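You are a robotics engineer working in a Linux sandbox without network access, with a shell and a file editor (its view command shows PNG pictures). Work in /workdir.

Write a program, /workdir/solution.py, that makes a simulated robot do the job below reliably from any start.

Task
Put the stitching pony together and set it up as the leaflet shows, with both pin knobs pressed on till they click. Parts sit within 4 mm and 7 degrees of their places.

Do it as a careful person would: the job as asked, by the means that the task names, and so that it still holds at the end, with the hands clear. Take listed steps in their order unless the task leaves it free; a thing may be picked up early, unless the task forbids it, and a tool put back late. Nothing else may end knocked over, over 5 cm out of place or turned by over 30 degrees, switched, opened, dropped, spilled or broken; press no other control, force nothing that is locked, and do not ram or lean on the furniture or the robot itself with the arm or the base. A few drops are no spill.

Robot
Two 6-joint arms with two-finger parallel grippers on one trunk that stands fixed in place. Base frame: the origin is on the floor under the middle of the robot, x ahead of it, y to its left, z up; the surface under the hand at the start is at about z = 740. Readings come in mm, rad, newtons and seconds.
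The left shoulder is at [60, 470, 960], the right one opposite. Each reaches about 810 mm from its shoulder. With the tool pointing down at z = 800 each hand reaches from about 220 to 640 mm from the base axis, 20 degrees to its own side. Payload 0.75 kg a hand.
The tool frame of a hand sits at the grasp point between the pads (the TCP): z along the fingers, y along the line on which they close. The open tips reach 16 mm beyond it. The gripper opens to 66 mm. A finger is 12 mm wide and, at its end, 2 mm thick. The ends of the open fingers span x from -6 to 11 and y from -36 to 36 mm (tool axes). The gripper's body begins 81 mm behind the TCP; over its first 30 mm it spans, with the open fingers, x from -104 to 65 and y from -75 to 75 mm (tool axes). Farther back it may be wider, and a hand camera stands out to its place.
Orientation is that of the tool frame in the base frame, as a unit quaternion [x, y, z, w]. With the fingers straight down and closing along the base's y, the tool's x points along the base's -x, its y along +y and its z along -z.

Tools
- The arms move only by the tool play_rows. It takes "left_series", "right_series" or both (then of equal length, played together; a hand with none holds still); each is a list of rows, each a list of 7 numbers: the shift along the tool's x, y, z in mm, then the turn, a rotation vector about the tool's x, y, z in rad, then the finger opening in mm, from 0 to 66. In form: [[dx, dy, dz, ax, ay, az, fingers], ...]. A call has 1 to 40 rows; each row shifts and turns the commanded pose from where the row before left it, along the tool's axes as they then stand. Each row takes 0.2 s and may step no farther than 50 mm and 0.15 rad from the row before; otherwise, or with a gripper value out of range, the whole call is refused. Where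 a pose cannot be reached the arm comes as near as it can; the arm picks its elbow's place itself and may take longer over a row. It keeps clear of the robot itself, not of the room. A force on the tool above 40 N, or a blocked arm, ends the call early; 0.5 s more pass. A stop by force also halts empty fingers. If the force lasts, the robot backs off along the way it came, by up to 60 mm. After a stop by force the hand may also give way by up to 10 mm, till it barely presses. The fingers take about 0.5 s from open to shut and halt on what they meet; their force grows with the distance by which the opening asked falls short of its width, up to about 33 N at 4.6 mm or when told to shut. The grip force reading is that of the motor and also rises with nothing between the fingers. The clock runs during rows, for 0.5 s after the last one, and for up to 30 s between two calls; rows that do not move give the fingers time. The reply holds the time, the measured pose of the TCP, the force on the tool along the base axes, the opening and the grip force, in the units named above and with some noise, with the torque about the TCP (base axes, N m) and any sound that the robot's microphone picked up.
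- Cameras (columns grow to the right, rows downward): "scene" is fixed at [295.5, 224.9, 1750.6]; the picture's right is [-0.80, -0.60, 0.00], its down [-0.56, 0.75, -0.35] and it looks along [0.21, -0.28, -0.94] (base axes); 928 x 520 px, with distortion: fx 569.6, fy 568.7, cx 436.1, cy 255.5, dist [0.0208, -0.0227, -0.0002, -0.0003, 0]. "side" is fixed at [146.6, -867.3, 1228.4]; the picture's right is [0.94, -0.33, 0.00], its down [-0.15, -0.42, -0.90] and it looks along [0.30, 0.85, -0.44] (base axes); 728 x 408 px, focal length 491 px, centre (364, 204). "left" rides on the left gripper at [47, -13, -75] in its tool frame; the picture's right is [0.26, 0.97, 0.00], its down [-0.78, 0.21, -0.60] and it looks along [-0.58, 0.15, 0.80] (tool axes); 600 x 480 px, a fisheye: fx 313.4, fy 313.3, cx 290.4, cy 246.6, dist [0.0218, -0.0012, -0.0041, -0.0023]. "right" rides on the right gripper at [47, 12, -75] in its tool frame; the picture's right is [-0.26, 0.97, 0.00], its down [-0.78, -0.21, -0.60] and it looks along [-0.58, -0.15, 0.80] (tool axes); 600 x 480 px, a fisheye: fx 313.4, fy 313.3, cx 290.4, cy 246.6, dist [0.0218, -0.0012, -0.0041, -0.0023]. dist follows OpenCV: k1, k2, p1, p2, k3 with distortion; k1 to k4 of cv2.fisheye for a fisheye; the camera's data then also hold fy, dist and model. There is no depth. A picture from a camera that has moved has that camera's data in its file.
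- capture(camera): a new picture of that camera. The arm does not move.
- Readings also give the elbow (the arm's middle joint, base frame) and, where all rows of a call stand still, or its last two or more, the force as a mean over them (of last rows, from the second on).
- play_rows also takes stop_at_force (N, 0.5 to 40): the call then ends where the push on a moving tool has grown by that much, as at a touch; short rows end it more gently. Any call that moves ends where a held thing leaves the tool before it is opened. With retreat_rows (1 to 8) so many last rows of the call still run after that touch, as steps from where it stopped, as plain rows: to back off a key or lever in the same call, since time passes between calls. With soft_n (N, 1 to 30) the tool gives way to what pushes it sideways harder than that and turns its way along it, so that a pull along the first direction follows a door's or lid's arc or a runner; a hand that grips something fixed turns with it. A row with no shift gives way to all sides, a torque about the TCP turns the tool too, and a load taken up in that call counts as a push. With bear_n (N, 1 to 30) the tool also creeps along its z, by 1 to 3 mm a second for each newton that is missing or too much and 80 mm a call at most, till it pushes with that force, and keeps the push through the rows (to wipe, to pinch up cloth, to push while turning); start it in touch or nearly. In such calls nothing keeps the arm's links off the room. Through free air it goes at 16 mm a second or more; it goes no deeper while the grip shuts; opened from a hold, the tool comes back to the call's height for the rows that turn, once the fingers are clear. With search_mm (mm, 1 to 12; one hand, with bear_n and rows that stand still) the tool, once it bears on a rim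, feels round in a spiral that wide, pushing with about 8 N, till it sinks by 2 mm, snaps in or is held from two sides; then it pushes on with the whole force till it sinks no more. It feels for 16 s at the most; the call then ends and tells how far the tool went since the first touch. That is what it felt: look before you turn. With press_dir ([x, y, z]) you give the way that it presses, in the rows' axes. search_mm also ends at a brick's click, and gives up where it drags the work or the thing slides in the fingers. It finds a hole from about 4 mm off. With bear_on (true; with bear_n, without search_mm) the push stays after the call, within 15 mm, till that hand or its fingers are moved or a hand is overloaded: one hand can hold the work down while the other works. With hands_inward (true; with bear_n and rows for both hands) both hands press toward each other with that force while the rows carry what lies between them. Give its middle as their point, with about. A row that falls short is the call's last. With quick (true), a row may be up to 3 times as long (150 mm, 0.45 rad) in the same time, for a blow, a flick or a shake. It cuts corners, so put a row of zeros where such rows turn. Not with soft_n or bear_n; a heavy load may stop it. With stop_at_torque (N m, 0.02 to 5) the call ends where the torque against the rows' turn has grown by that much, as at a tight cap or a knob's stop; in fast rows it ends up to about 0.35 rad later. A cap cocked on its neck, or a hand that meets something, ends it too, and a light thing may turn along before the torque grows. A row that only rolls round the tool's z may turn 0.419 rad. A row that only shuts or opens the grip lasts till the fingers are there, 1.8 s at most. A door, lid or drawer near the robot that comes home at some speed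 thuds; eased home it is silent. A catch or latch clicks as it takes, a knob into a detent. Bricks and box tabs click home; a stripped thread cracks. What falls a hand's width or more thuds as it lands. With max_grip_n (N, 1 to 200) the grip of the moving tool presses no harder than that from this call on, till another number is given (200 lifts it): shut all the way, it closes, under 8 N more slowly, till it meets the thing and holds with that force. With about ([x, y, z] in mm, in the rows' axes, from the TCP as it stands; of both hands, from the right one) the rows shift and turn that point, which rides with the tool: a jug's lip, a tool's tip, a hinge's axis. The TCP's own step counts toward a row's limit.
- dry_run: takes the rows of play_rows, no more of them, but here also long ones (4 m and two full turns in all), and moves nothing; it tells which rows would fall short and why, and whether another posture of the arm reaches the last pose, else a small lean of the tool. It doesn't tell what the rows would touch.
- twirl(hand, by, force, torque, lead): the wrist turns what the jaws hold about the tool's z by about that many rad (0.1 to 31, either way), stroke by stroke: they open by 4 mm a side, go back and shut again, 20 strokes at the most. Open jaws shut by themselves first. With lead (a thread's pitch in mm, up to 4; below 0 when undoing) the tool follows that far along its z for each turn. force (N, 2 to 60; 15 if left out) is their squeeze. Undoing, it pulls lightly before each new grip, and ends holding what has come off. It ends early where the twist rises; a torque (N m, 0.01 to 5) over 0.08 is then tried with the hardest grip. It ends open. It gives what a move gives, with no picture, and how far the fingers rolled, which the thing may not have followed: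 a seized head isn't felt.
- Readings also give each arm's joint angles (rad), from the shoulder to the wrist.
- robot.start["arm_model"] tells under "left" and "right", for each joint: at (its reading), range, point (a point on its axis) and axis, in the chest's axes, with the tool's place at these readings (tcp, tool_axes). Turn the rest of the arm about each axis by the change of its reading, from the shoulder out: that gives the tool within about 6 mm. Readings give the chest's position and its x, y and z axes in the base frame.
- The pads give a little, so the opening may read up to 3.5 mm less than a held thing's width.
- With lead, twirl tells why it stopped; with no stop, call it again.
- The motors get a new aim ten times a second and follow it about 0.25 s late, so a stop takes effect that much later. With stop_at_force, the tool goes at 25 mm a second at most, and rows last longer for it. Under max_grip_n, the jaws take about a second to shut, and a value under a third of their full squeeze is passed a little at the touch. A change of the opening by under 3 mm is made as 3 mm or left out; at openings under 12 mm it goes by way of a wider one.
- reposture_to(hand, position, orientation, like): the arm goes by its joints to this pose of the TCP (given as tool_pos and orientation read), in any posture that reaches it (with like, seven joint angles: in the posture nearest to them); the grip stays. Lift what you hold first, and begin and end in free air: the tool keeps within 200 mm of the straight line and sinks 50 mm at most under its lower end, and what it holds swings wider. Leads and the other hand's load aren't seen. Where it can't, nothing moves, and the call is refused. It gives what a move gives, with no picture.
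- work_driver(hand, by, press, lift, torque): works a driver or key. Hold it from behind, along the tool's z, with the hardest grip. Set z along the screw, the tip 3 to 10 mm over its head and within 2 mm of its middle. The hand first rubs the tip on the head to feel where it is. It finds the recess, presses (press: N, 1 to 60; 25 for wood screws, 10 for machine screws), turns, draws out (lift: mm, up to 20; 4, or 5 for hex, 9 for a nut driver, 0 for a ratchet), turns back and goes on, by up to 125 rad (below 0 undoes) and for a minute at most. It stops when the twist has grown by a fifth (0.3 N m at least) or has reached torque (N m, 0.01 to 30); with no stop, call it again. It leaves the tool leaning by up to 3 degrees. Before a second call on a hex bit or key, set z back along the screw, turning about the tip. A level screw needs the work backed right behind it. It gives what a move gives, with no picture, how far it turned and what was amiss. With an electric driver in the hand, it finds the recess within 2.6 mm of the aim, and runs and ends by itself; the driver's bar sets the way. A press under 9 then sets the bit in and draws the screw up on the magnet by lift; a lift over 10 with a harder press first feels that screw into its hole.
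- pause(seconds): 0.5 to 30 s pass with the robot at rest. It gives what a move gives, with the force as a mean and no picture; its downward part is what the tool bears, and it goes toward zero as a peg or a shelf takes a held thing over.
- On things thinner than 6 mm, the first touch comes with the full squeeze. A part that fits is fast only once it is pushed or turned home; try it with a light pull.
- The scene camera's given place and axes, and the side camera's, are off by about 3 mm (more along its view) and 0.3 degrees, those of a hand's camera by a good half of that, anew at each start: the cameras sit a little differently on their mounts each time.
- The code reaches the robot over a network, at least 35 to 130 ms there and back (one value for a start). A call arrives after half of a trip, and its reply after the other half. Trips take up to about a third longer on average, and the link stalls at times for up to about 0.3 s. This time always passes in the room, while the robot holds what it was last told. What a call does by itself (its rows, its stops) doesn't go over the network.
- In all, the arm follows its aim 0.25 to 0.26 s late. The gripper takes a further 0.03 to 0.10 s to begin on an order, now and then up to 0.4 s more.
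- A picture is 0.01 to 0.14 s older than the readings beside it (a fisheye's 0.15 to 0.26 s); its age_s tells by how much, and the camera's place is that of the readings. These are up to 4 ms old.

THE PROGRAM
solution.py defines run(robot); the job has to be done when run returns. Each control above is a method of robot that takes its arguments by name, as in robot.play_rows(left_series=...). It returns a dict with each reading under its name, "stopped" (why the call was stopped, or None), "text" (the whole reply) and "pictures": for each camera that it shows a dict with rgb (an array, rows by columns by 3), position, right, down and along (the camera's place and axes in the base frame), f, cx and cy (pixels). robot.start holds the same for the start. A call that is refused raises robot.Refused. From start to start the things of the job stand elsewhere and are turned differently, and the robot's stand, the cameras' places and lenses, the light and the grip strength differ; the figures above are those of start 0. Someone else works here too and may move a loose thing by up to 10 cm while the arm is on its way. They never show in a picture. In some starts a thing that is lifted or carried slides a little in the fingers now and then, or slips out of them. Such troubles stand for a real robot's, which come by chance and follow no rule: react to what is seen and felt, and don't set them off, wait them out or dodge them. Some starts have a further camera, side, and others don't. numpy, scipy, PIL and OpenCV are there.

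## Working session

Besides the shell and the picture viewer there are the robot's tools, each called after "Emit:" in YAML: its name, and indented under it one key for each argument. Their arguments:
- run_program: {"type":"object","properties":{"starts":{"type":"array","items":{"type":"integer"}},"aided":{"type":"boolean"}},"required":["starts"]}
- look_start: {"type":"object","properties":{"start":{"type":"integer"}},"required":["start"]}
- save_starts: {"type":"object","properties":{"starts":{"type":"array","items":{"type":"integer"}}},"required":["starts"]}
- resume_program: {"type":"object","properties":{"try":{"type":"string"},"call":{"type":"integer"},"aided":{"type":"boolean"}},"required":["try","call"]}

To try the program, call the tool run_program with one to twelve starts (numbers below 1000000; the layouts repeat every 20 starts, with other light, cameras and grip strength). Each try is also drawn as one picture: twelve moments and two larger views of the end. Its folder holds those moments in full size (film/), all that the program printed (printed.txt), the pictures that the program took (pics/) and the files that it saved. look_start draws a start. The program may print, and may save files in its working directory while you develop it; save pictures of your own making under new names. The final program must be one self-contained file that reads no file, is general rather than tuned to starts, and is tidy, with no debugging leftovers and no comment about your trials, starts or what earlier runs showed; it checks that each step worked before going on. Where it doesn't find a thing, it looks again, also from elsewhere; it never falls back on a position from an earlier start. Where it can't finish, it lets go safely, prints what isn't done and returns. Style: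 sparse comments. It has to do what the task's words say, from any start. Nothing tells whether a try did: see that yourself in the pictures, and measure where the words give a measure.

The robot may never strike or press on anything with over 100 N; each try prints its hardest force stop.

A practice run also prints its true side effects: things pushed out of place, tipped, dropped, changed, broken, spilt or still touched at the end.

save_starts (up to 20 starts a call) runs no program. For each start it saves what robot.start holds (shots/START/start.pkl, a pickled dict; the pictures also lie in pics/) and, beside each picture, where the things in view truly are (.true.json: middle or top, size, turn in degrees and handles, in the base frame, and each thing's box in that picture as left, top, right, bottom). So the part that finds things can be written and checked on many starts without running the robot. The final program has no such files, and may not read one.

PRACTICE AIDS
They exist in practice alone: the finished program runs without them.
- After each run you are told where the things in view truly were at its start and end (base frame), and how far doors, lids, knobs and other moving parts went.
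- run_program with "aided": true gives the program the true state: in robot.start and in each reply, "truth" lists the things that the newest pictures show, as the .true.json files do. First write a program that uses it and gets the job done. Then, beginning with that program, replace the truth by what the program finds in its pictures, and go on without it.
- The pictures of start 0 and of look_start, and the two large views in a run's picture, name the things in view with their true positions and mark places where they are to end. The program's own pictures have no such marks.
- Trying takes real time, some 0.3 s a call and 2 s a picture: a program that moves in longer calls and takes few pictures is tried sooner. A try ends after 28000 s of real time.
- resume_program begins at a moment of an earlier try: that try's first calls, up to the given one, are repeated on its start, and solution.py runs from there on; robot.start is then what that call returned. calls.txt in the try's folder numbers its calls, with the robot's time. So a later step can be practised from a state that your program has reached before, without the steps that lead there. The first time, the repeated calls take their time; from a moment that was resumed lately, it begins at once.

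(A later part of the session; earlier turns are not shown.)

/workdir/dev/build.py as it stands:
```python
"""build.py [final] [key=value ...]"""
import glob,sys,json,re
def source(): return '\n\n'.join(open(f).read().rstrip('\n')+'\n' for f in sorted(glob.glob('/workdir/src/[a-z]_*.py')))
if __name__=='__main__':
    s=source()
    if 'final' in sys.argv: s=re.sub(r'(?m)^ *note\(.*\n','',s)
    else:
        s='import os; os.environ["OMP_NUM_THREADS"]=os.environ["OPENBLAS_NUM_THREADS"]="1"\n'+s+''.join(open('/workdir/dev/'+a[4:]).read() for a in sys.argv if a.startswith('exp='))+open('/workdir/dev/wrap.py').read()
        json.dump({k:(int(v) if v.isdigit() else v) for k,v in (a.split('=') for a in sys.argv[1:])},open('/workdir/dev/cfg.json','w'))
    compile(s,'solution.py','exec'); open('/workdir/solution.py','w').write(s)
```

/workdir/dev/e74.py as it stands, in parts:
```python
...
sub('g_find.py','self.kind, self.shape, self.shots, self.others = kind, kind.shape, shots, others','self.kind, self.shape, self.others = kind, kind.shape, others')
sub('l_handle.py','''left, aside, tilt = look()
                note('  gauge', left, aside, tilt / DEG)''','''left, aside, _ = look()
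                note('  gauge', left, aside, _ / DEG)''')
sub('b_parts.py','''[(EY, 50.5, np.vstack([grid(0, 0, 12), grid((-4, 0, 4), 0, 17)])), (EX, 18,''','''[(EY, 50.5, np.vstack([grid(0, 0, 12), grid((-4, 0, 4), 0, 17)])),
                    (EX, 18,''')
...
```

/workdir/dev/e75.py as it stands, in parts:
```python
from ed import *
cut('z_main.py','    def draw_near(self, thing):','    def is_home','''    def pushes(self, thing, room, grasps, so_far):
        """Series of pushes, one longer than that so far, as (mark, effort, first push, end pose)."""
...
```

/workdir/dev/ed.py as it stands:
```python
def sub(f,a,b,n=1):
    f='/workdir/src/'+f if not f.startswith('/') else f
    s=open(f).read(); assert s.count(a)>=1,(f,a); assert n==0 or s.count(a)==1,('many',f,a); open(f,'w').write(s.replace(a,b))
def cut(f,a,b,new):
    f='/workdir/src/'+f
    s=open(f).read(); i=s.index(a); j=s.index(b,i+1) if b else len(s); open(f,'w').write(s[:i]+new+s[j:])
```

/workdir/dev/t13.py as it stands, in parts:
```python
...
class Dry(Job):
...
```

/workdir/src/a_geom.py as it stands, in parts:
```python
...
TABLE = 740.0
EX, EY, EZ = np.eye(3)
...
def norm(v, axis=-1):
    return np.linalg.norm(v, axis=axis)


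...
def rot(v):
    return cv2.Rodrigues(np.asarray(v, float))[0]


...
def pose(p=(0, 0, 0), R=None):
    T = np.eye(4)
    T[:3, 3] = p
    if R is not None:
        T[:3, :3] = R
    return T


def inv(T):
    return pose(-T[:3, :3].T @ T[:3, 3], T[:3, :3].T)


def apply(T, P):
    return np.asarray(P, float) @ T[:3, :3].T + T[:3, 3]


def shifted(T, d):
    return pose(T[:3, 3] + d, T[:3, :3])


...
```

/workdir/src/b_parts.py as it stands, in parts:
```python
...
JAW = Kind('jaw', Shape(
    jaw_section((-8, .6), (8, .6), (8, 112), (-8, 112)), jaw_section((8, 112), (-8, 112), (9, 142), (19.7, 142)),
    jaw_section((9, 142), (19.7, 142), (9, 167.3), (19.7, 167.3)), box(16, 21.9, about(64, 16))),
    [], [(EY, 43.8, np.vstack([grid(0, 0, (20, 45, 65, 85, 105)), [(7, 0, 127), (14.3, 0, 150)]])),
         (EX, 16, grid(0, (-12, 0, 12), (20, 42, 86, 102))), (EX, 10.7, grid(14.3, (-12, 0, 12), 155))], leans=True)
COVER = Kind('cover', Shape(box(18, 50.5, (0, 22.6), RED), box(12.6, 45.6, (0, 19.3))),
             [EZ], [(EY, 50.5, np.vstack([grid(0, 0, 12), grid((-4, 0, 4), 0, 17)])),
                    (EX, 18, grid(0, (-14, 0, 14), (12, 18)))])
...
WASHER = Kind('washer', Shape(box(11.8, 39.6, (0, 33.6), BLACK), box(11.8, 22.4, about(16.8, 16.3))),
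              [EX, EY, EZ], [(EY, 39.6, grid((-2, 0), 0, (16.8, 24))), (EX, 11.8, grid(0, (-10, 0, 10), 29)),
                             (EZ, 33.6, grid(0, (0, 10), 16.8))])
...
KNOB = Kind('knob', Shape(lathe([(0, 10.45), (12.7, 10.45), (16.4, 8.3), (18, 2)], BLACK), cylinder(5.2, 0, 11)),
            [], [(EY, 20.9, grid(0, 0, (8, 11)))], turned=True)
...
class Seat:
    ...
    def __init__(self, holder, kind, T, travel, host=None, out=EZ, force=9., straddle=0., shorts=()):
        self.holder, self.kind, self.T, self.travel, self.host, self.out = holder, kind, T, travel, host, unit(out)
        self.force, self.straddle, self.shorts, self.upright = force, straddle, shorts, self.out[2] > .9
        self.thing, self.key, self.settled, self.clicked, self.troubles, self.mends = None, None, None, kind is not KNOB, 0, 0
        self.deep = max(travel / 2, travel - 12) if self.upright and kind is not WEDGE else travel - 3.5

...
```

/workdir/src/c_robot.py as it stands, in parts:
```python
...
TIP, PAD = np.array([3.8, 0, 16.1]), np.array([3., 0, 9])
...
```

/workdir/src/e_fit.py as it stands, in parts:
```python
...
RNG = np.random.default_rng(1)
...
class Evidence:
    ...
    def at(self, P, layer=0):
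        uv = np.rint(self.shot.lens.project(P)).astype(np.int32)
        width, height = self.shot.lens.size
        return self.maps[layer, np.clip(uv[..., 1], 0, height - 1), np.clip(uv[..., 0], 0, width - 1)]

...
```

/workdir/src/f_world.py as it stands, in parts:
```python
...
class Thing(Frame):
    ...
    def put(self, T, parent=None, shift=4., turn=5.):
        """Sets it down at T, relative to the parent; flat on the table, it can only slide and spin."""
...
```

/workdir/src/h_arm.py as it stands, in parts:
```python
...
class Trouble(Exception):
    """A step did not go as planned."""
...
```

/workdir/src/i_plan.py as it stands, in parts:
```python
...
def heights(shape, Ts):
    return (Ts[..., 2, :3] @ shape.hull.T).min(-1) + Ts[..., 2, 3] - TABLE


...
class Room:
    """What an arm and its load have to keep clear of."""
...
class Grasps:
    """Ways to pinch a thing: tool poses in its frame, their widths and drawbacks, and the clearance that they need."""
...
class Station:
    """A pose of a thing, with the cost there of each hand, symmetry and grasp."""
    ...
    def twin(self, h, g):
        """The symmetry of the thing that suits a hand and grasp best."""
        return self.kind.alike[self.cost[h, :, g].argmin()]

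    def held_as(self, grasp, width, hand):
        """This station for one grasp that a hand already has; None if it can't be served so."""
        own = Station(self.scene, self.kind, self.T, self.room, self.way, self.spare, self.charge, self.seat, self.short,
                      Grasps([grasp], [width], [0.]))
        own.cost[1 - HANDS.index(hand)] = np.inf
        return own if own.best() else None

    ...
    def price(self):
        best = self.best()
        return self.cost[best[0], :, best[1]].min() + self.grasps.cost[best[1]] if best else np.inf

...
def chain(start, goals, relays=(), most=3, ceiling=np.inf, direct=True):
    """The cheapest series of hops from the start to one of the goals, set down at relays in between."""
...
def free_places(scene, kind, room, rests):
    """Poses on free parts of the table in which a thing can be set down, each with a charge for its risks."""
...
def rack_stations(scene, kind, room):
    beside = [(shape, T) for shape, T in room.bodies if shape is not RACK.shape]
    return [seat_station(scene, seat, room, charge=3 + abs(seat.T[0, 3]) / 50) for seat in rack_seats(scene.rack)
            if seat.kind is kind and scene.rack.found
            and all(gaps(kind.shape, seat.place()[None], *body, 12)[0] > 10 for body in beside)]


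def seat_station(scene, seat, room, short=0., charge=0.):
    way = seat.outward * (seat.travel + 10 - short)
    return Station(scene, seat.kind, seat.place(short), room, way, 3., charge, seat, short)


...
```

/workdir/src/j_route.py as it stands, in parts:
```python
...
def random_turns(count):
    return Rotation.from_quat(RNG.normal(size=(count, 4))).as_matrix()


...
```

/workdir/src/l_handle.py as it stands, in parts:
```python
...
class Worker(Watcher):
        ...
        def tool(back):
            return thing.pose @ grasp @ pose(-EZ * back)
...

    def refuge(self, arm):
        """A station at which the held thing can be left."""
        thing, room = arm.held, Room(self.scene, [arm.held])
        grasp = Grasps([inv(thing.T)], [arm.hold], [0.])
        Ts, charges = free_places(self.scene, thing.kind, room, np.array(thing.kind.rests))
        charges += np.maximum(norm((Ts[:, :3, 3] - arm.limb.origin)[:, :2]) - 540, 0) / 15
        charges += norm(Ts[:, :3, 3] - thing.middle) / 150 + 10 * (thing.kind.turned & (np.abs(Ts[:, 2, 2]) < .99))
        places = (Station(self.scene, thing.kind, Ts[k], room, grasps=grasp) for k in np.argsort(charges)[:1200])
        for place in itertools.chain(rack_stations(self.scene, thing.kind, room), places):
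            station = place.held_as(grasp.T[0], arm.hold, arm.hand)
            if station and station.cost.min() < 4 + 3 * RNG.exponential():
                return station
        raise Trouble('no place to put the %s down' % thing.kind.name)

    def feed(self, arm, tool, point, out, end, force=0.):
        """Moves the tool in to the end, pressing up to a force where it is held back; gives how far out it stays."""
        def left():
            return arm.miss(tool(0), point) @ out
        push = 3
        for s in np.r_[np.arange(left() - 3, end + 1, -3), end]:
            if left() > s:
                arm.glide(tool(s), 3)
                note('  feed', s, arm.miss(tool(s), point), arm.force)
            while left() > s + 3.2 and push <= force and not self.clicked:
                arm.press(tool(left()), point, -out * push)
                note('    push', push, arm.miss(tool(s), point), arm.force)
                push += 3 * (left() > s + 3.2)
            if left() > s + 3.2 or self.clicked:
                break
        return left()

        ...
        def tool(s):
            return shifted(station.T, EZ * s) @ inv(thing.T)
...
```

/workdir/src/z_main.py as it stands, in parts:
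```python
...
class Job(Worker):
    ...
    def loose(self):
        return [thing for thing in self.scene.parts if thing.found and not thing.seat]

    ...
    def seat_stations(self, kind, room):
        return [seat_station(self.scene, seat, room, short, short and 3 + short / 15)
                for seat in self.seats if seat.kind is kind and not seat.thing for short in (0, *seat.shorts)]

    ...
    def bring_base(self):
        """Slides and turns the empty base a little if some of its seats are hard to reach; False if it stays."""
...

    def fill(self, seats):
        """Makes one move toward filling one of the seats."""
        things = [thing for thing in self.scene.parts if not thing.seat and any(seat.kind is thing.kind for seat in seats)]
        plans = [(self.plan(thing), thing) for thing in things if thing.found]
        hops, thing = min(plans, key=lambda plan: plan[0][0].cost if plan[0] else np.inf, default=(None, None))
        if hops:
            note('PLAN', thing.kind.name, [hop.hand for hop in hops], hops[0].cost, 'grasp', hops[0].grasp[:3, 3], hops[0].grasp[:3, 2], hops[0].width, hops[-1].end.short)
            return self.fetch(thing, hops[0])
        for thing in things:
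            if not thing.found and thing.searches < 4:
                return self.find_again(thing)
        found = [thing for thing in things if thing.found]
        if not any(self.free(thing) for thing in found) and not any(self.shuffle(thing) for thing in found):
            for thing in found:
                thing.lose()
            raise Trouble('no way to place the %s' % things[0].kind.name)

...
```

```bash
cd /workdir/dev; cat > t39.py <<'EOF'
"""sibling prices"""
from t13 import *
for s in map(int,sys.argv[1:]):
    job=Dry(s); W=job.scene
    while job.bring_base(): pass
    out=list(job.out)
    for step in job.steps:
        if len(step)<2: continue
        before=job.before(step[0].kind)
        r=[]
        for seat,other in (step,step[::-1]):
            a,b=[min(seat_station(W,seat,Room(W,job.loose(),filled=before+f)).price(),20) for f in ([],[other])]
            r.append(f'{a:.1f}>{b:.1f}')
        out.append(step[0].kind.name[:4]+' '+' '.join(r))
    print(s,' | '.join(out),flush=True)
EOF
time python3 t39.py 0 1 2 3 4 5 6 7 8 9 10 11 12 13 14 15 16 17 18 19
```

```text
0 jaw 0.5>1.0 0.7>0.7 | cove 0.6>1.1 0.7>1.1 | reel 0.3>0.3 0.2>0.2 | blue 0.1>0.1 0.0>0.0 | knob 0.8>0.8 0.8>0.8 | need 0.0>0.0 0.8>0.8
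1 jaw 0.4>0.5 0.4>0.6 | cove 0.6>1.1 0.6>1.1 | reel 0.0>0.0 0.0>0.0 | blue 0.0>0.0 0.0>0.0 | knob 0.8>0.8 0.8>0.8 | need 0.0>0.0 0.8>0.8
2 jaw 0.7>0.7 0.6>0.8 | cove 0.6>1.1 0.6>1.1 | reel 0.3>0.3 0.0>0.0 | blue 0.0>0.1 0.0>0.0 | knob 0.8>0.8 0.8>0.8 | need 0.1>0.1 0.8>0.8
3 jaw 0.4>0.7 0.4>0.6 | cove 0.6>1.1 0.6>1.1 | reel 0.0>0.0 0.0>0.0 | blue 0.0>0.0 0.0>0.0 | knob 0.8>0.8 0.8>0.8 | need 0.0>0.0 0.8>0.8
4 jaw 0.5>0.5 0.4>1.0 | cove 0.7>1.0 0.6>1.1 | reel 0.0>0.0 0.0>0.0 | blue 0.0>0.0 0.0>0.0 | knob 0.8>0.8 0.8>0.8 | need 0.1>0.1 1.3>1.3
5 jaw 0.4>0.5 0.4>0.6 | cove 0.6>1.1 0.6>1.1 | reel 0.0>0.0 0.0>0.0 | blue 0.0>0.0 0.0>0.0 | knob 0.8>0.8 0.8>0.8 | need 0.0>0.0 0.8>0.8
6 jaw 0.4>0.4 0.3>1.0 | cove 0.7>0.7 0.6>1.4 | reel 0.0>0.0 0.0>0.0 | blue 0.0>0.0 0.0>0.0 | knob 0.8>0.8 0.8>0.8 | need 0.5>0.5 1.4>1.4
7 jaw 0.3>0.9 0.4>0.4 | cove 0.6>1.1 0.6>0.7 | reel 0.3>0.3 0.2>0.2 | blue 0.1>0.1 0.0>0.0 | knob 0.8>0.8 0.8>0.8 | need 0.0>0.0 0.8>0.8
8 jaw 0.4>0.6 0.4>0.7 | cove 0.6>1.1 0.6>1.1 | reel 0.0>0.0 0.0>0.0 | blue 0.0>0.0 0.0>0.0 | knob 0.8>0.8 0.8>0.8 | need 0.0>0.0 0.8>0.8
9 jaw 0.5>0.5 0.4>0.9 | cove 0.6>1.0 0.6>1.1 | reel 0.0>0.0 0.0>0.0 | blue 0.0>0.0 0.0>0.0 | knob 0.8>0.8 0.8>0.8 | need 0.1>0.1 1.2>1.2
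10 DRAG(left [-36.00   0.00   0.00] 0) | jaw 0.7>1.3 0.8>0.8 | cove 0.6>1.2 0.7>1.1 | reel 0.3>0.3 0.3>0.3 | blue 0.0>0.0 0.1>0.1 | knob 0.8>0.8 0.8>0.8 | need 0.0>0.0 1.9>1.9
11 jaw 0.4>0.5 0.4>0.7 | cove 0.6>1.0 0.6>1.1 | reel 0.0>0.0 0.0>0.0 | blue 0.0>0.0 0.0>0.0 | knob 0.8>0.8 0.8>0.8 | need 0.0>0.0 0.8>0.8
12 jaw 0.4>0.5 0.4>0.5 | cove 0.6>1.1 0.6>1.1 | reel 0.0>0.0 0.0>0.0 | blue 0.0>0.0 0.0>0.0 | knob 0.8>0.8 0.8>0.8 | need 0.0>0.0 0.8>0.8
13 jaw 0.3>0.4 0.3>0.4 | cove 0.7>0.7 0.6>0.7 | reel 0.0>0.0 0.0>0.0 | blue 0.0>0.0 0.0>0.0 | knob 0.8>0.8 0.8>0.8 | need 0.0>0.0 0.8>0.8
14 jaw 0.5>0.5 0.4>1.2 | cove 0.7>1.1 0.6>1.1 | reel 0.0>0.0 0.0>0.0 | blue 0.0>0.0 0.0>0.0 | knob 0.8>0.8 0.8>0.8 | need 0.1>0.1 1.3>1.3
15 jaw 0.7>0.7 0.7>1.0 | cove 0.7>1.1 0.6>1.1 | reel 0.0>0.0 0.3>0.3 | blue 0.0>0.0 0.0>0.1 | knob 0.8>0.8 0.8>0.8 | need 0.0>0.0 1.9>1.9
16 jaw 1.0>1.0 1.1>2.8 | cove 0.7>1.1 0.7>1.7 | reel 0.3>0.3 0.0>0.0 | blue 0.1>0.1 0.0>0.0 | knob 0.8>0.8 0.8>0.8 | need 0.3>0.3 1.5>1.5
17 DRAG(left [0.00 0.00 0.00] -8) | jaw 1.0>1.4 1.1>3.8 | cove 1.1>1.4 1.3>2.3 | reel 0.3>0.3 0.0>0.0 | blue 0.1>0.1 0.0>0.0 | knob 0.8>0.8 0.8>0.8 | need 0.5>0.5 1.8>1.8
18 jaw 0.4>0.5 0.4>0.5 | cove 0.6>1.1 0.6>1.1 | reel 0.0>0.0 0.0>0.0 | blue 0.0>0.0 0.0>0.0 | knob 0.8>0.8 0.8>0.8 | need 0.0>0.0 0.8>0.8
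19 jaw 0.5>0.5 0.4>0.7 | cove 0.6>1.0 0.6>1.1 | reel 0.0>0.0 0.0>0.0 | blue 0.0>0.0 0.0>0.0 | knob 0.8>0.8 0.8>0.8 | need 0.1>0.1 0.8>0.8
real	6m47.661s
user	6m47.097s
sys	0m0.336s
```

```bash
cd /workdir/dev; rm -rf /tmp/src_bak8; cp -r ../src /tmp/src_bak8; cat > e76.py <<'EOF'
from ed import *
sub('z_main.py','''        return [seat_station(self.scene, seat, room, short, short and 3 + short / 15)
''','''        return [seat_station(self.scene, seat, room, short, seat.charge + (short and 3 + short / 15))
''')
sub('z_main.py','''    def fill(self, seats):
        """Makes one move toward filling one of the seats."""
''','''    def rank(self, seats):
        """Charges each of the seats for how much harder, once filled, it makes the others to get at."""
        def price(seat, *filled):
            return min(seat_station(self.scene, seat, Room(self.scene, self.loose(), filled=filled)).price(), 20)
        harms = [sum(price(other, seat) - price(other) for other in seats if other is not seat and not other.kind.turned)
                 for seat in seats]
        for seat, harm in zip(seats, harms):
            seat.charge = 3 * (harm - min(harms))

    def fill(self, seats):
        """Makes one move toward filling one of the seats."""
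        self.rank(seats)
''')
sub('b_parts.py','''        self.thing, self.key, self.settled, self.clicked, self.troubles, self.mends = None, None, None, kind is not KNOB, 0, 0
''','''        self.thing, self.key, self.settled, self.clicked = None, None, None, kind is not KNOB
        self.charge, self.troubles, self.mends = 0., 0, 0
''')
cut('l_handle.py','    def refuge(self, arm):','    def feed(','''    def refuge(self, arm):
        """A station at which the held thing can be left: at rest or, failing that, as it hangs under the hand."""
        thing, room = arm.held, Room(self.scene, [arm.held])
        grasp, hanging = Grasps([inv(thing.T)], [arm.hold], [0.]), pose(R=rot(EY * np.pi)) @ thing.T
        depth = max(apply(thing.T, thing.shape.hull)[:, 2].max(), TIP[2] + 4)
        for rests in (thing.kind.rests, [shifted(hanging, EZ * depth)]):
            Ts, charges = free_places(self.scene, thing.kind, room, np.array(rests))
            charges += np.maximum(norm((Ts[:, :3, 3] - arm.limb.origin)[:, :2]) - 540, 0) / 15
            charges += norm(Ts[:, :3, 3] - thing.middle) / 150 + 10 * (thing.kind.turned & (np.abs(Ts[:, 2, 2]) < .99))
            places = (Station(self.scene, thing.kind, Ts[k], room, grasps=grasp) for k in np.argsort(charges)[:1200])
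            for place in itertools.chain(rack_stations(self.scene, thing.kind, room), places):
                station = place.held_as(grasp.T[0], arm.hold, arm.hand)
                if station and station.cost.min() < 4 + 3 * RNG.exponential():
                    return station
        raise Trouble('no place to put the %s down' % thing.kind.name)

''')
EOF
PYTHONPATH=. python3 e76.py; cat sv.py; cat > t40.py <<'EOF'
"""refuge for odd grasps"""
from t13 import *
job=Dry(16); W=job.scene; a=job.arms['left']
for kind in (COVER,WASHER,KNOB,JAW):
  th=[p for p in W.parts if p.kind is kind][0]; T0=th.T
  for k in range(4):
    R=random_turns(1)[0]; th.T,th.parent=pose(np.array([3,0,RNG.uniform(-8,8)])-R@kind.shape.middle,R),a.limb.tool; a.held,a.hold=th,30.
    t=time.time()
    try:
        st=job.refuge(a); tool=st.T@st.twin(0,0)@inv(th.T); print(kind.name,'tool z',tool[:3,2].round(2),'tip h',(apply(tool,TIP)[2]-TABLE).round(1),'low',heights(kind.shape,st.T).round(1),round(time.time()-t,1))
    except Trouble as e: print(kind.name,e,round(time.time()-t,1))
  th.put(T0); a.held=None
EOF
python3 t40.py
```

```text
from P import *
import pickle, glob, json, time
SH={'left':np.array([60.,470,960]),'right':np.array([60.,-470,960])}
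def load(s): return pickle.load(open(glob.glob(f'/workdir/runs/01[01]_start{s}/log.pkl')[0],'rb'))
def truth(s): return json.load(open(f'/workdir/shots/{s % 20}/pics/000_scene.true.json'))['things']
def shots(s, W=None):
    W = W or Scene(SH); out=[]
    for name,pic,rd in load(s):
        for h,(q,w) in rd.items(): W.limbs[h].read(q,w)
        out.append(Shot(W,name,pic))
    return W,out
def draw(shot, bodies, scale=1., blockers=False, label=None, colours=None):
    im=cv2.resize(shot.rgb[:,:,::-1],None,fx=scale,fy=scale,interpolation=cv2.INTER_CUBIC)
    for k in range(len(bodies)):
        o=Outline(shot,shot.pose,bodies,k,3/scale,shot.blockers)
        if len(o.index):
            for u,v in (shot.lens.project(apply(inv(shot.pose)@bodies[k][1],o.points))+.5)*scale-.5: cv2.circle(im,(int(u*16),int(v*16)),11,colours[k] if colours else (255,255,0),-1,cv2.LINE_AA,4)
    if blockers:
        m=np.zeros(shot.rgb.shape[:2],np.uint8)
        for sh,T in shot.blockers: silhouette(shot,shot.pose,sh,T,m,1)
        m=cv2.resize(m,im.shape[1::-1],interpolation=cv2.INTER_NEAREST); im[cv2.morphologyEx(m,cv2.MORPH_GRADIENT,np.ones((2,2),np.uint8))>0]=(0,255,255)
    if label is not None: cv2.putText(im,str(label),(5,20),0,.7,(0,255,255),2)
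    return im
def sheet(ims,cols,fn,size=None):
    h=max(i.shape[0] for i in ims); w=max(i.shape[1] for i in ims)
    if size: w,h=size; ims=[cv2.resize(i,None,fx=min(w/i.shape[1],h/i.shape[0]),fy=min(w/i.shape[1],h/i.shape[0]),interpolation=cv2.INTER_AREA)[:h,:w] for i in ims]
    ims=[np.pad(i,((0,h-i.shape[0]),(0,w-i.shape[1]),(0,0))) for i in ims]
    while len(ims)%cols: ims.append(ims[0]*0)
    cv2.imwrite(fn,np.vstack([np.hstack(ims[i:i+cols]) for i in range(0,len(ims),cols)]))
KINDS={k.name:k for k in (BASE,RACK,TRAY,BAR,JAW,SPACER,COVER,BLUE_REEL,GOLD_REEL,NEEDLE_CASE,WAX,WEDGE,WASHER,KNOB,PIN,LEAFLET)}
def world(s):
    d=pickle.load(open(f'/workdir/dev/w{s}.pkl','rb')); W=Scene(SH); W.edge,W.clutter,W.unsafe=d['edge'],d['clutter'],d['unsafe']
    for k,(n,T) in enumerate(d['things']): (W.things[k] if k<19 else W.add(KINDS[n])).put(T)
    for h,(a,z,c) in d['limbs'].items(): l=W.limbs[h]; l.shoulder.T,l.joints.zeros,l.camera.T=a,z,c
    return W
def plan_view(W,extra=(),k=.36,label=''):
    im=np.full((int(760*k),int(1400*k),3),200,np.uint8); px=lambda P: np.int32(np.c_[(720-P[:,1])*k,(960-P[:,0])*k])
    for P,c in ((W.unsafe,(170,170,170)),(W.clutter,(255,0,255))):
        for u,v in px(P): cv2.circle(im,(int(u),int(v)),1,c,-1)
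    cols=[(20,50,110),(60,160,230),(0,0,230),(0,0,0),(120,120,120),(255,255,255),(230,0,0),(0,130,130),(0,90,255),(0,230,230),(0,160,0)]
    for sh,T in sorted(W.bodies()+list(extra),key=lambda b:apply(b[1],b[0].middle)[2]-1000*(b[0] is LEAFLET.shape)):
        for p in sh.pieces:
            if p.mat is not None: cv2.fillConvexPoly(im,cv2.convexHull(px(apply(T,p.verts))),cols[sh.mats[1] if len(sh.mats)==4 and sh.mats[0]==CREAM else p.mat])
    cv2.line(im,(0,int((960-W.edge[0])*k)),(2000,int((960-W.edge[0])*k)),(0,0,0)); cv2.putText(im,str(label),(5,20),0,.7,(0,0,200),2); return im
cover tool z [ 0.00 -0.00 -1.00] tip h 4.0 low 7.0 0.6
cover tool z [ 0.00  0.00 -1.00] tip h 4.0 low 9.6 0.7
cover tool z [ 0.00 -0.00 -1.00] tip h 8.8 low 0.0 0.6
cover tool z [ 0.00  0.00 -1.00] tip h 6.7 low 0.0 0.6
washer tool z [ 0.00 -0.00 -1.00] tip h 4.0 low 9.9 0.7
washer tool z [-0.00 -0.00 -1.00] tip h 13.7 low 0.0 0.7
washer tool z [-0.06 -0.11 -0.99] tip h 4.1 low 0.0 0.2
washer tool z [ 0.00  0.00 -1.00] tip h 4.0 low 6.8 0.7
knob tool z [ 0.00 -0.00 -1.00] tip h 4.0 low 3.8 0.9
knob tool z [ 0.00  0.00 -1.00] tip h 4.0 low 6.7 0.9
knob tool z [-0.00  0.00 -1.00] tip h 4.0 low 10.8 0.9
knob tool z [-0.00 -0.00 -1.00] tip h 4.0 low 9.0 0.9
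jaw tool z [-0.00  0.00 -1.00] tip h 4.8 low 0.0 0.5
jaw tool z [ 0.00  0.00 -1.00] tip h 52.3 low 0.0 0.2
jaw tool z [-0.47  0.35 -0.81] tip h 14.0 low 0.0 0.1
jaw tool z [ 0.07 -0.90 -0.44] tip h 80.5 low 7.0 0.1
```

```bash
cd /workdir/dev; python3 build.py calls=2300
```

```text
(no output)
```

Emit:
run_program:
  starts: [69,76,70,89,96,97,81,90]

```text
start 69: the program ran to its end; ended at 2030 s after 1438 calls; force stops 0; side effects: none; picture: runs/036_start69/film.png
truly, at the start (base frame, mm): stitching pony base middle [506.0, 71.0, 761.0], turned -89.0 degrees; spacer block middle [349.0, 268.0, 781.0], turned 73.0 degrees; pony jaw middle [629.0, 118.0, 754.0], turned 89.0 degrees; leather jaw cover middle [704.0, -326.0, 751.0], turned 169.0 degrees; pony jaw middle [713.0, 348.0, 754.0], turned -145.0 degrees; leather jaw cover middle [625.0, -194.0, 751.0], turned 153.0 degrees; draw bar middle [357.0, -268.0, 747.0], turned 101.0 degrees; leather washer middle [546.0, -232.0, 757.0], turned -7.0 degrees; wedge middle [450.0, -178.0, 768.0], turned -176.0 degrees; reel pin middle [373.0, 146.0, 785.0], turned -87.0 degrees; thread reel middle [464.0, -233.0, 764.0], turned 81.0 degrees; reel pin middle [375.0, 100.0, 785.0], turned -87.0 degrees; thread reel middle [554.0, -150.0, 764.0], turned 78.0 degrees; needle case middle [311.0, 189.0, 771.0], turned 169.0 degrees; beeswax block middle [623.0, -89.0, 752.0], turned 47.0 degrees; pin knob middle [677.0, -170.0, 749.0], turned -49.0 degrees
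truly, at the end (base frame, mm): stitching pony base middle [507.0, 72.0, 761.0], turned -89.0 degrees; spacer block middle [507.0, 72.0, 811.0], turned -89.0 degrees; pony jaw middle [507.0, 89.0, 838.0], turned 91.0 degrees; leather jaw cover middle [507.0, 61.0, 913.0], turned -89.0 degrees; pony jaw middle [507.0, 54.0, 838.0], turned -89.0 degrees; leather jaw cover middle [507.0, 81.0, 913.0], turned -89.0 degrees; draw bar middle [507.0, 71.0, 817.0], turned -91.0 degrees; leather washer middle [508.0, 110.0, 817.0], turned -89.0 degrees; wedge middle [508.0, 125.0, 822.0], turned 92.0 degrees; thread reel middle [477.0, 199.0, 788.0], turned 20.0 degrees; thread reel middle [533.0, 199.0, 788.0], turned -62.0 degrees; needle case middle [536.0, -54.0, 780.0], turned 168.0 degrees; beeswax block middle [482.0, -55.0, 769.0], turned 90.0 degrees; pin knob middle [533.0, 200.0, 825.0], turned 39.0 degrees; pin knob middle [477.0, 199.0, 825.0], turned 178.0 degrees; green mailer left front ear middle [351.0, -489.0, 741.0], turned to -0.0 degrees (shut 90.0, open 0.0)
truly, parts that move: green mailer front wall turns from 90 (shut) to 0 (open) degrees: 0 at the start, 0 to 0 on the way, 0 at the end; green mailer left front ear turns from 90 (shut) to 0 (open) degrees: -0 at the start, -0 to -0 on the way, -0 at the end

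start 76: the program ran to its end; ended at 1786 s after 1251 calls; force stops 0; side effects: none; picture: runs/036_start76/film.png
truly, at the start (base frame, mm): stitching pony base middle [592.0, 54.0, 761.0], turned -91.0 degrees; spacer block middle [359.0, 312.0, 762.0], turned -114.0 degrees; pony jaw middle [318.0, 223.0, 754.0], turned -102.0 degrees; leather jaw cover middle [417.0, -58.0, 751.0], turned -120.0 degrees; pony jaw middle [573.0, 433.0, 749.0], turned -94.0 degrees; leather jaw cover middle [482.0, -225.0, 751.0], turned 101.0 degrees; draw bar middle [335.0, -89.0, 747.0], turned 75.0 degrees; leather washer middle [491.0, -22.0, 757.0], turned 96.0 degrees; wedge middle [498.0, -166.0, 768.0], turned -82.0 degrees; reel pin middle [396.0, 194.0, 785.0], turned -89.0 degrees; thread reel middle [554.0, -189.0, 764.0], turned 90.0 degrees; reel pin middle [396.0, 148.0, 785.0], turned -89.0 degrees; thread reel middle [443.0, -166.0, 764.0], turned -32.0 degrees; needle case middle [496.0, 188.0, 771.0], turned -4.0 degrees; beeswax block middle [333.0, -239.0, 752.0], turned -60.0 degrees; pin knob middle [469.0, 137.0, 749.0], turned -141.0 degrees
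truly, at the end (base frame, mm): stitching pony base middle [591.0, 30.0, 761.0], turned -90.0 degrees; spacer block middle [592.0, 30.0, 811.0], turned 90.0 degrees; pony jaw middle [592.0, 12.0, 838.0], turned -90.0 degrees; leather jaw cover middle [592.0, 21.0, 913.0], turned -90.0 degrees; pony jaw middle [591.0, 48.0, 838.0], turned 90.0 degrees; leather jaw cover middle [591.0, 40.0, 913.0], turned 90.0 degrees; draw bar middle [592.0, -14.0, 817.0], turned -90.0 degrees; leather washer middle [491.0, -22.0, 757.0], turned 96.0 degrees; wedge middle [498.0, -166.0, 768.0], turned -82.0 degrees; reel pin middle [396.0, 194.0, 785.0], turned -89.0 degrees; thread reel middle [554.0, -189.0, 764.0], turned 90.0 degrees; reel pin middle [396.0, 148.0, 785.0], turned -89.0 degrees; thread reel middle [440.0, -154.0, 764.0], turned -51.0 degrees; needle case middle [496.0, 188.0, 771.0], turned -4.0 degrees; beeswax block middle [333.0, -239.0, 752.0], turned -60.0 degrees; pin knob middle [469.0, 137.0, 749.0], turned -141.0 degrees

start 70: the program ran to its end; ended at 1851 s after 1300 calls; force stops 0; side effects: none; picture: runs/036_start70/film.png
truly, at the start (base frame, mm): stitching pony base middle [600.0, 55.0, 761.0], turned 84.0 degrees; spacer block middle [362.0, 341.0, 781.0], turned 69.0 degrees; pony jaw middle [765.0, 346.0, 754.0], turned 65.0 degrees; leather jaw cover middle [599.0, -157.0, 751.0], turned -3.0 degrees; pony jaw middle [543.0, 394.0, 749.0], turned -168.0 degrees; leather jaw cover middle [323.0, -174.0, 751.0], turned 170.0 degrees; draw bar middle [384.0, -183.0, 747.0], turned -88.0 degrees; leather washer middle [472.0, 180.0, 757.0], turned -1.0 degrees; wedge middle [467.0, -244.0, 768.0], turned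 -51.0 degrees; reel pin middle [372.0, 252.0, 785.0], turned -93.0 degrees; thread reel middle [637.0, -279.0, 764.0], turned -158.0 degrees; reel pin middle [370.0, 206.0, 785.0], turned -93.0 degrees; thread reel middle [456.0, -66.0, 764.0], turned -113.0 degrees; needle case middle [351.0, -59.0, 771.0], turned 120.0 degrees; beeswax block middle [394.0, 15.0, 752.0], turned -36.0 degrees; pin knob middle [500.0, -201.0, 749.0], turned -76.0 degrees
truly, at the end (base frame, mm): stitching pony base middle [543.0, 59.0, 761.0], turned 86.0 degrees; spacer block middle [543.0, 59.0, 811.0], turned 86.0 degrees; pony jaw middle [542.0, 41.0, 838.0], turned -94.0 degrees; leather jaw cover middle [543.0, 69.0, 913.0], turned 86.0 degrees; pony jaw middle [544.0, 77.0, 838.0], turned 86.0 degrees; leather jaw cover middle [543.0, 49.0, 913.0], turned 86.0 degrees; draw bar middle [543.0, 60.0, 817.0], turned 88.0 degrees; leather washer middle [542.0, 20.0, 817.0], turned -94.0 degrees; wedge middle [541.0, 6.0, 822.0], turned 86.0 degrees; thread reel middle [563.0, -71.0, 788.0], turned 138.0 degrees; thread reel middle [506.0, -68.0, 788.0], turned -58.0 degrees; needle case middle [526.0, 186.0, 780.0], turned 32.0 degrees; beeswax block middle [578.0, 183.0, 769.0], turned -93.0 degrees; pin knob middle [506.0, -67.0, 825.0], turned 59.0 degrees; pin knob middle [562.0, -71.0, 825.0], turned -92.0 degrees; green mailer front wall middle [350.0, -600.0, 741.0], turned to 0.0 degrees (shut 90.0, open 0.0)
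truly, parts that move: green mailer front wall turns from 90 (shut) to 0 (open) degrees: 0 at the start, 0 to 0 on the way, 0 at the end

start 89: the program ran to its end; ended at 2163 s after 1546 calls; force stops 0; side effects: none; picture: runs/036_start89/film.png
truly, at the start (base frame, mm): stitching pony base middle [506.0, 71.0, 761.0], turned -89.0 degrees; spacer block middle [349.0, 268.0, 781.0], turned 73.0 degrees; pony jaw middle [629.0, 118.0, 754.0], turned 89.0 degrees; leather jaw cover middle [703.0, -326.0, 751.0], turned 169.0 degrees; pony jaw middle [713.0, 348.0, 754.0], turned -145.0 degrees; leather jaw cover middle [625.0, -194.0, 751.0], turned 153.0 degrees; draw bar middle [357.0, -268.0, 747.0], turned 101.0 degrees; leather washer middle [546.0, -232.0, 757.0], turned -7.0 degrees; wedge middle [450.0, -178.0, 768.0], turned -176.0 degrees; reel pin middle [373.0, 146.0, 785.0], turned -87.0 degrees; thread reel middle [464.0, -233.0, 764.0], turned 81.0 degrees; reel pin middle [375.0, 100.0, 785.0], turned -87.0 degrees; thread reel middle [554.0, -150.0, 764.0], turned 78.0 degrees; needle case middle [311.0, 189.0, 771.0], turned 169.0 degrees; beeswax block middle [623.0, -89.0, 752.0], turned 47.0 degrees; pin knob middle [677.0, -170.0, 749.0], turned -49.0 degrees
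truly, at the end (base frame, mm): stitching pony base middle [508.0, 74.0, 761.0], turned -89.0 degrees; spacer block middle [508.0, 74.0, 811.0], turned 91.0 degrees; pony jaw middle [508.0, 91.0, 838.0], turned 91.0 degrees; leather jaw cover middle [508.0, 63.0, 913.0], turned -89.0 degrees; pony jaw middle [508.0, 56.0, 838.0], turned -89.0 degrees; leather jaw cover middle [508.0, 83.0, 913.0], turned 91.0 degrees; draw bar middle [508.0, 72.0, 817.0], turned -90.0 degrees; leather washer middle [508.0, 112.0, 817.0], turned 91.0 degrees; wedge middle [509.0, 126.0, 822.0], turned 91.0 degrees; thread reel middle [479.0, 201.0, 788.0], turned 31.0 degrees; thread reel middle [535.0, 201.0, 788.0], turned 172.0 degrees; needle case middle [536.0, -52.0, 780.0], turned -41.0 degrees; beeswax block middle [484.0, -52.0, 769.0], turned 90.0 degrees; pin knob middle [535.0, 202.0, 825.0], turned -81.0 degrees; pin knob middle [479.0, 201.0, 825.0], turned -129.0 degrees; green mailer left front ear middle [351.0, -489.0, 741.0], turned to -0.0 degrees (shut 90.0, open 0.0)
truly, parts that move: green mailer left front ear turns from 90 (shut) to 0 (open) degrees: -0 at the start, -0 to -0 on the way, -0 at the end

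start 96: the program ran to its end; ended at 1910 s after 1369 calls; force stops 0; side effects: none; picture: runs/036_start96/film.png
truly, at the start (base frame, mm): stitching pony base middle [592.0, 54.0, 761.0], turned -91.0 degrees; spacer block middle [359.0, 312.0, 762.0], turned -114.0 degrees; pony jaw middle [318.0, 224.0, 754.0], turned -102.0 degrees; leather jaw cover middle [417.0, -58.0, 751.0], turned -120.0 degrees; pony jaw middle [573.0, 433.0, 749.0], turned -94.0 degrees; leather jaw cover middle [482.0, -225.0, 751.0], turned 101.0 degrees; draw bar middle [335.0, -88.0, 747.0], turned 75.0 degrees; leather washer middle [491.0, -22.0, 757.0], turned 96.0 degrees; wedge middle [498.0, -166.0, 768.0], turned -82.0 degrees; reel pin middle [396.0, 194.0, 785.0], turned -89.0 degrees; thread reel middle [554.0, -189.0, 764.0], turned 90.0 degrees; reel pin middle [396.0, 148.0, 785.0], turned -89.0 degrees; thread reel middle [443.0, -165.0, 764.0], turned -32.0 degrees; needle case middle [496.0, 188.0, 771.0], turned -4.0 degrees; beeswax block middle [333.0, -239.0, 752.0], turned -60.0 degrees; pin knob middle [469.0, 137.0, 749.0], turned -140.0 degrees
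truly, at the end (base frame, mm): stitching pony base middle [593.0, 54.0, 761.0], turned -91.0 degrees; spacer block middle [593.0, 54.0, 811.0], turned 89.0 degrees; pony jaw middle [592.0, 36.0, 838.0], turned -91.0 degrees; leather jaw cover middle [593.0, 64.0, 913.0], turned -91.0 degrees; pony jaw middle [593.0, 72.0, 838.0], turned 89.0 degrees; leather jaw cover middle [592.0, 45.0, 913.0], turned 89.0 degrees; draw bar middle [593.0, 53.0, 817.0], turned -92.0 degrees; leather washer middle [594.0, 92.0, 817.0], turned 89.0 degrees; wedge middle [595.0, 107.0, 822.0], turned 90.0 degrees; thread reel middle [566.0, 182.0, 788.0], turned 23.0 degrees; thread reel middle [622.0, 181.0, 788.0], turned -55.0 degrees; needle case middle [617.0, -72.0, 780.0], turned 29.0 degrees; beeswax block middle [564.0, -71.0, 769.0], turned 90.0 degrees; pin knob middle [566.0, 182.0, 825.0], turned -28.0 degrees; pin knob middle [623.0, 181.0, 825.0], turned 43.0 degrees; green mailer left front ear middle [351.0, -489.0, 741.0], turned to -0.0 degrees (shut 90.0, open 0.0)
truly, parts that move: green mailer left front ear turns from 90 (shut) to 0 (open) degrees: -0 at the start, -0 to -0 on the way, -0 at the end; green mailer left inner wall turns from 90 (shut) to 0 (open) degrees: 0 at the start, 0 to 0 on the way, 0 at the end

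start 97: the program ran to its end; ended at 1428 s after 951 calls; force stops 0; side effects: none; picture: runs/036_start97/film.png
truly, at the start (base frame, mm): stitching pony base middle [601.0, 87.0, 761.0], turned -88.0 degrees; spacer block middle [740.0, 359.0, 781.0], turned 40.0 degrees; pony jaw middle [497.0, 381.0, 754.0], turned 155.0 degrees; leather jaw cover middle [399.0, -243.0, 751.0], turned 7.0 degrees; pony jaw middle [634.0, 380.0, 824.0], turned 95.0 degrees; leather jaw cover middle [760.0, -293.0, 751.0], turned 167.0 degrees; draw bar middle [412.0, -89.0, 747.0], turned -85.0 degrees; leather washer middle [358.0, 87.0, 757.0], turned -117.0 degrees; wedge middle [508.0, -174.0, 768.0], turned 32.0 degrees; reel pin middle [456.0, 215.0, 785.0], turned -77.0 degrees; thread reel middle [490.0, -96.0, 764.0], turned -168.0 degrees; reel pin middle [466.0, 170.0, 785.0], turned -77.0 degrees; thread reel middle [621.0, -237.0, 764.0], turned 145.0 degrees; needle case middle [486.0, -5.0, 771.0], turned -88.0 degrees; beeswax block middle [638.0, -318.0, 752.0], turned -66.0 degrees; pin knob middle [455.0, -267.0, 749.0], turned -173.0 degrees
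truly, at the end (base frame, mm): stitching pony base middle [605.0, -2.0, 761.0], turned -88.0 degrees; spacer block middle [605.0, -2.0, 811.0], turned 92.0 degrees; pony jaw middle [605.0, -20.0, 838.0], turned -89.0 degrees; leather jaw cover middle [604.0, 8.0, 913.0], turned -88.0 degrees; pony jaw middle [604.0, 16.0, 838.0], turned 92.0 degrees; leather jaw cover middle [548.0, -252.0, 749.0], turned -97.0 degrees; draw bar middle [412.0, -89.0, 747.0], turned -85.0 degrees; leather washer middle [358.0, 87.0, 757.0], turned -117.0 degrees; wedge middle [508.0, -174.0, 768.0], turned 32.0 degrees; reel pin middle [456.0, 215.0, 785.0], turned -77.0 degrees; thread reel middle [490.0, -96.0, 764.0], turned -168.0 degrees; reel pin middle [466.0, 170.0, 785.0], turned -77.0 degrees; thread reel middle [415.0, 50.0, 764.0], turned -166.0 degrees; needle case middle [486.0, -5.0, 771.0], turned -88.0 degrees; beeswax block middle [638.0, -318.0, 752.0], turned -66.0 degrees; pin knob middle [455.0, -267.0, 749.0], turned -173.0 degrees

start 81: the program ran to its end; ended at 1775 s after 1336 calls; force stops 0; side effects: none; picture: runs/036_start81/film.png
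truly, at the start (base frame, mm): stitching pony base middle [485.0, 5.0, 761.0], turned -90.0 degrees; spacer block middle [273.0, 44.0, 781.0], turned -3.0 degrees; pony jaw middle [257.0, 176.0, 754.0], turned 90.0 degrees; leather jaw cover middle [615.0, -276.0, 751.0], turned 101.0 degrees; pony jaw middle [663.0, 229.0, 749.0], turned -118.0 degrees; leather jaw cover middle [586.0, -133.0, 751.0], turned -119.0 degrees; draw bar middle [301.0, -147.0, 747.0], turned -75.0 degrees; leather washer middle [583.0, 32.0, 757.0], turned -40.0 degrees; wedge middle [392.0, 155.0, 768.0], turned 68.0 degrees; reel pin middle [330.0, 162.0, 785.0], turned -90.0 degrees; thread reel middle [576.0, -351.0, 764.0], turned -3.0 degrees; reel pin middle [330.0, 116.0, 785.0], turned -90.0 degrees; thread reel middle [536.0, -242.0, 764.0], turned 95.0 degrees; needle case middle [282.0, 298.0, 771.0], turned -78.0 degrees; beeswax block middle [392.0, 111.0, 752.0], turned 177.0 degrees; pin knob middle [517.0, -294.0, 749.0], turned 77.0 degrees
truly, at the end (base frame, mm): stitching pony base middle [486.0, 5.0, 761.0], turned -90.0 degrees; spacer block middle [486.0, 5.0, 811.0], turned 90.0 degrees; pony jaw middle [485.0, -13.0, 838.0], turned -90.0 degrees; leather jaw cover middle [485.0, -5.0, 913.0], turned 90.0 degrees; pony jaw middle [486.0, 23.0, 838.0], turned 90.0 degrees; leather jaw cover middle [486.0, 14.0, 913.0], turned -90.0 degrees; draw bar middle [486.0, 3.0, 817.0], turned -91.0 degrees; leather washer middle [486.0, 43.0, 817.0], turned -90.0 degrees; wedge middle [487.0, 58.0, 822.0], turned 90.0 degrees; reel pin middle [514.0, 133.0, 787.0], turned 32.0 degrees; thread reel middle [458.0, 133.0, 788.0], turned -22.0 degrees; reel pin middle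 [458.0, 133.0, 787.0], turned 94.0 degrees; thread reel middle [514.0, 133.0, 788.0], turned 174.0 degrees; needle case middle [513.0, -121.0, 780.0], turned -1.0 degrees; beeswax block middle [460.0, -121.0, 769.0], turned -90.0 degrees; pin knob middle [458.0, 133.0, 825.0], turned 138.0 degrees
truly, parts that move: green mailer left front ear turns from 90 (shut) to 0 (open) degrees: -0 at the start, -0 to -0 on the way, -0 at the end; green mailer front wall turns from 90 (shut) to 0 (open) degrees: 0 at the start, 0 to 0 on the way, 0 at the end

start 90: the program ran to its end; ended at 1869 s after 1302 calls; force stops 0; side effects: none; picture: runs/036_start90/film.png
truly, at the start (base frame, mm): stitching pony base middle [600.0, 55.0, 761.0], turned 84.0 degrees; spacer block middle [362.0, 341.0, 781.0], turned 69.0 degrees; pony jaw middle [765.0, 346.0, 754.0], turned 65.0 degrees; leather jaw cover middle [599.0, -157.0, 751.0], turned -3.0 degrees; pony jaw middle [543.0, 394.0, 749.0], turned -168.0 degrees; leather jaw cover middle [323.0, -174.0, 751.0], turned 170.0 degrees; draw bar middle [384.0, -183.0, 747.0], turned -88.0 degrees; leather washer middle [472.0, 180.0, 757.0], turned -1.0 degrees; wedge middle [467.0, -244.0, 768.0], turned -51.0 degrees; reel pin middle [372.0, 252.0, 785.0], turned -93.0 degrees; thread reel middle [637.0, -279.0, 764.0], turned -158.0 degrees; reel pin middle [370.0, 206.0, 785.0], turned -93.0 degrees; thread reel middle [456.0, -66.0, 764.0], turned -113.0 degrees; needle case middle [351.0, -59.0, 771.0], turned 120.0 degrees; beeswax block middle [394.0, 15.0, 752.0], turned -36.0 degrees; pin knob middle [500.0, -201.0, 749.0], turned -76.0 degrees
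truly, at the end (base frame, mm): stitching pony base middle [548.0, 55.0, 761.0], turned 86.0 degrees; spacer block middle [548.0, 55.0, 811.0], turned 86.0 degrees; pony jaw middle [547.0, 37.0, 838.0], turned -94.0 degrees; leather jaw cover middle [548.0, 64.0, 913.0], turned -94.0 degrees; pony jaw middle [549.0, 72.0, 838.0], turned 86.0 degrees; leather jaw cover middle [547.0, 45.0, 913.0], turned 86.0 degrees; draw bar middle [548.0, 56.0, 817.0], turned 87.0 degrees; leather washer middle [546.0, 16.0, 817.0], turned 86.0 degrees; wedge middle [545.0, 2.0, 822.0], turned 86.0 degrees; thread reel middle [568.0, -75.0, 788.0], turned -107.0 degrees; thread reel middle [511.0, -71.0, 788.0], turned -80.0 degrees; needle case middle [529.0, 182.0, 780.0], turned 30.0 degrees; beeswax block middle [582.0, 179.0, 769.0], turned -93.0 degrees; pin knob middle [511.0, -71.0, 825.0], turned -2.0 degrees; pin knob middle [568.0, -75.0, 825.0], turned -84.0 degrees; green mailer left front ear middle [351.0, -489.0, 741.0], turned to -0.0 degrees (shut 90.0, open 0.0)
truly, parts that move: green mailer left front ear turns from 90 (shut) to 0 (open) degrees: -0 at the start, -0 to -0 on the way, -0 at the end
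```

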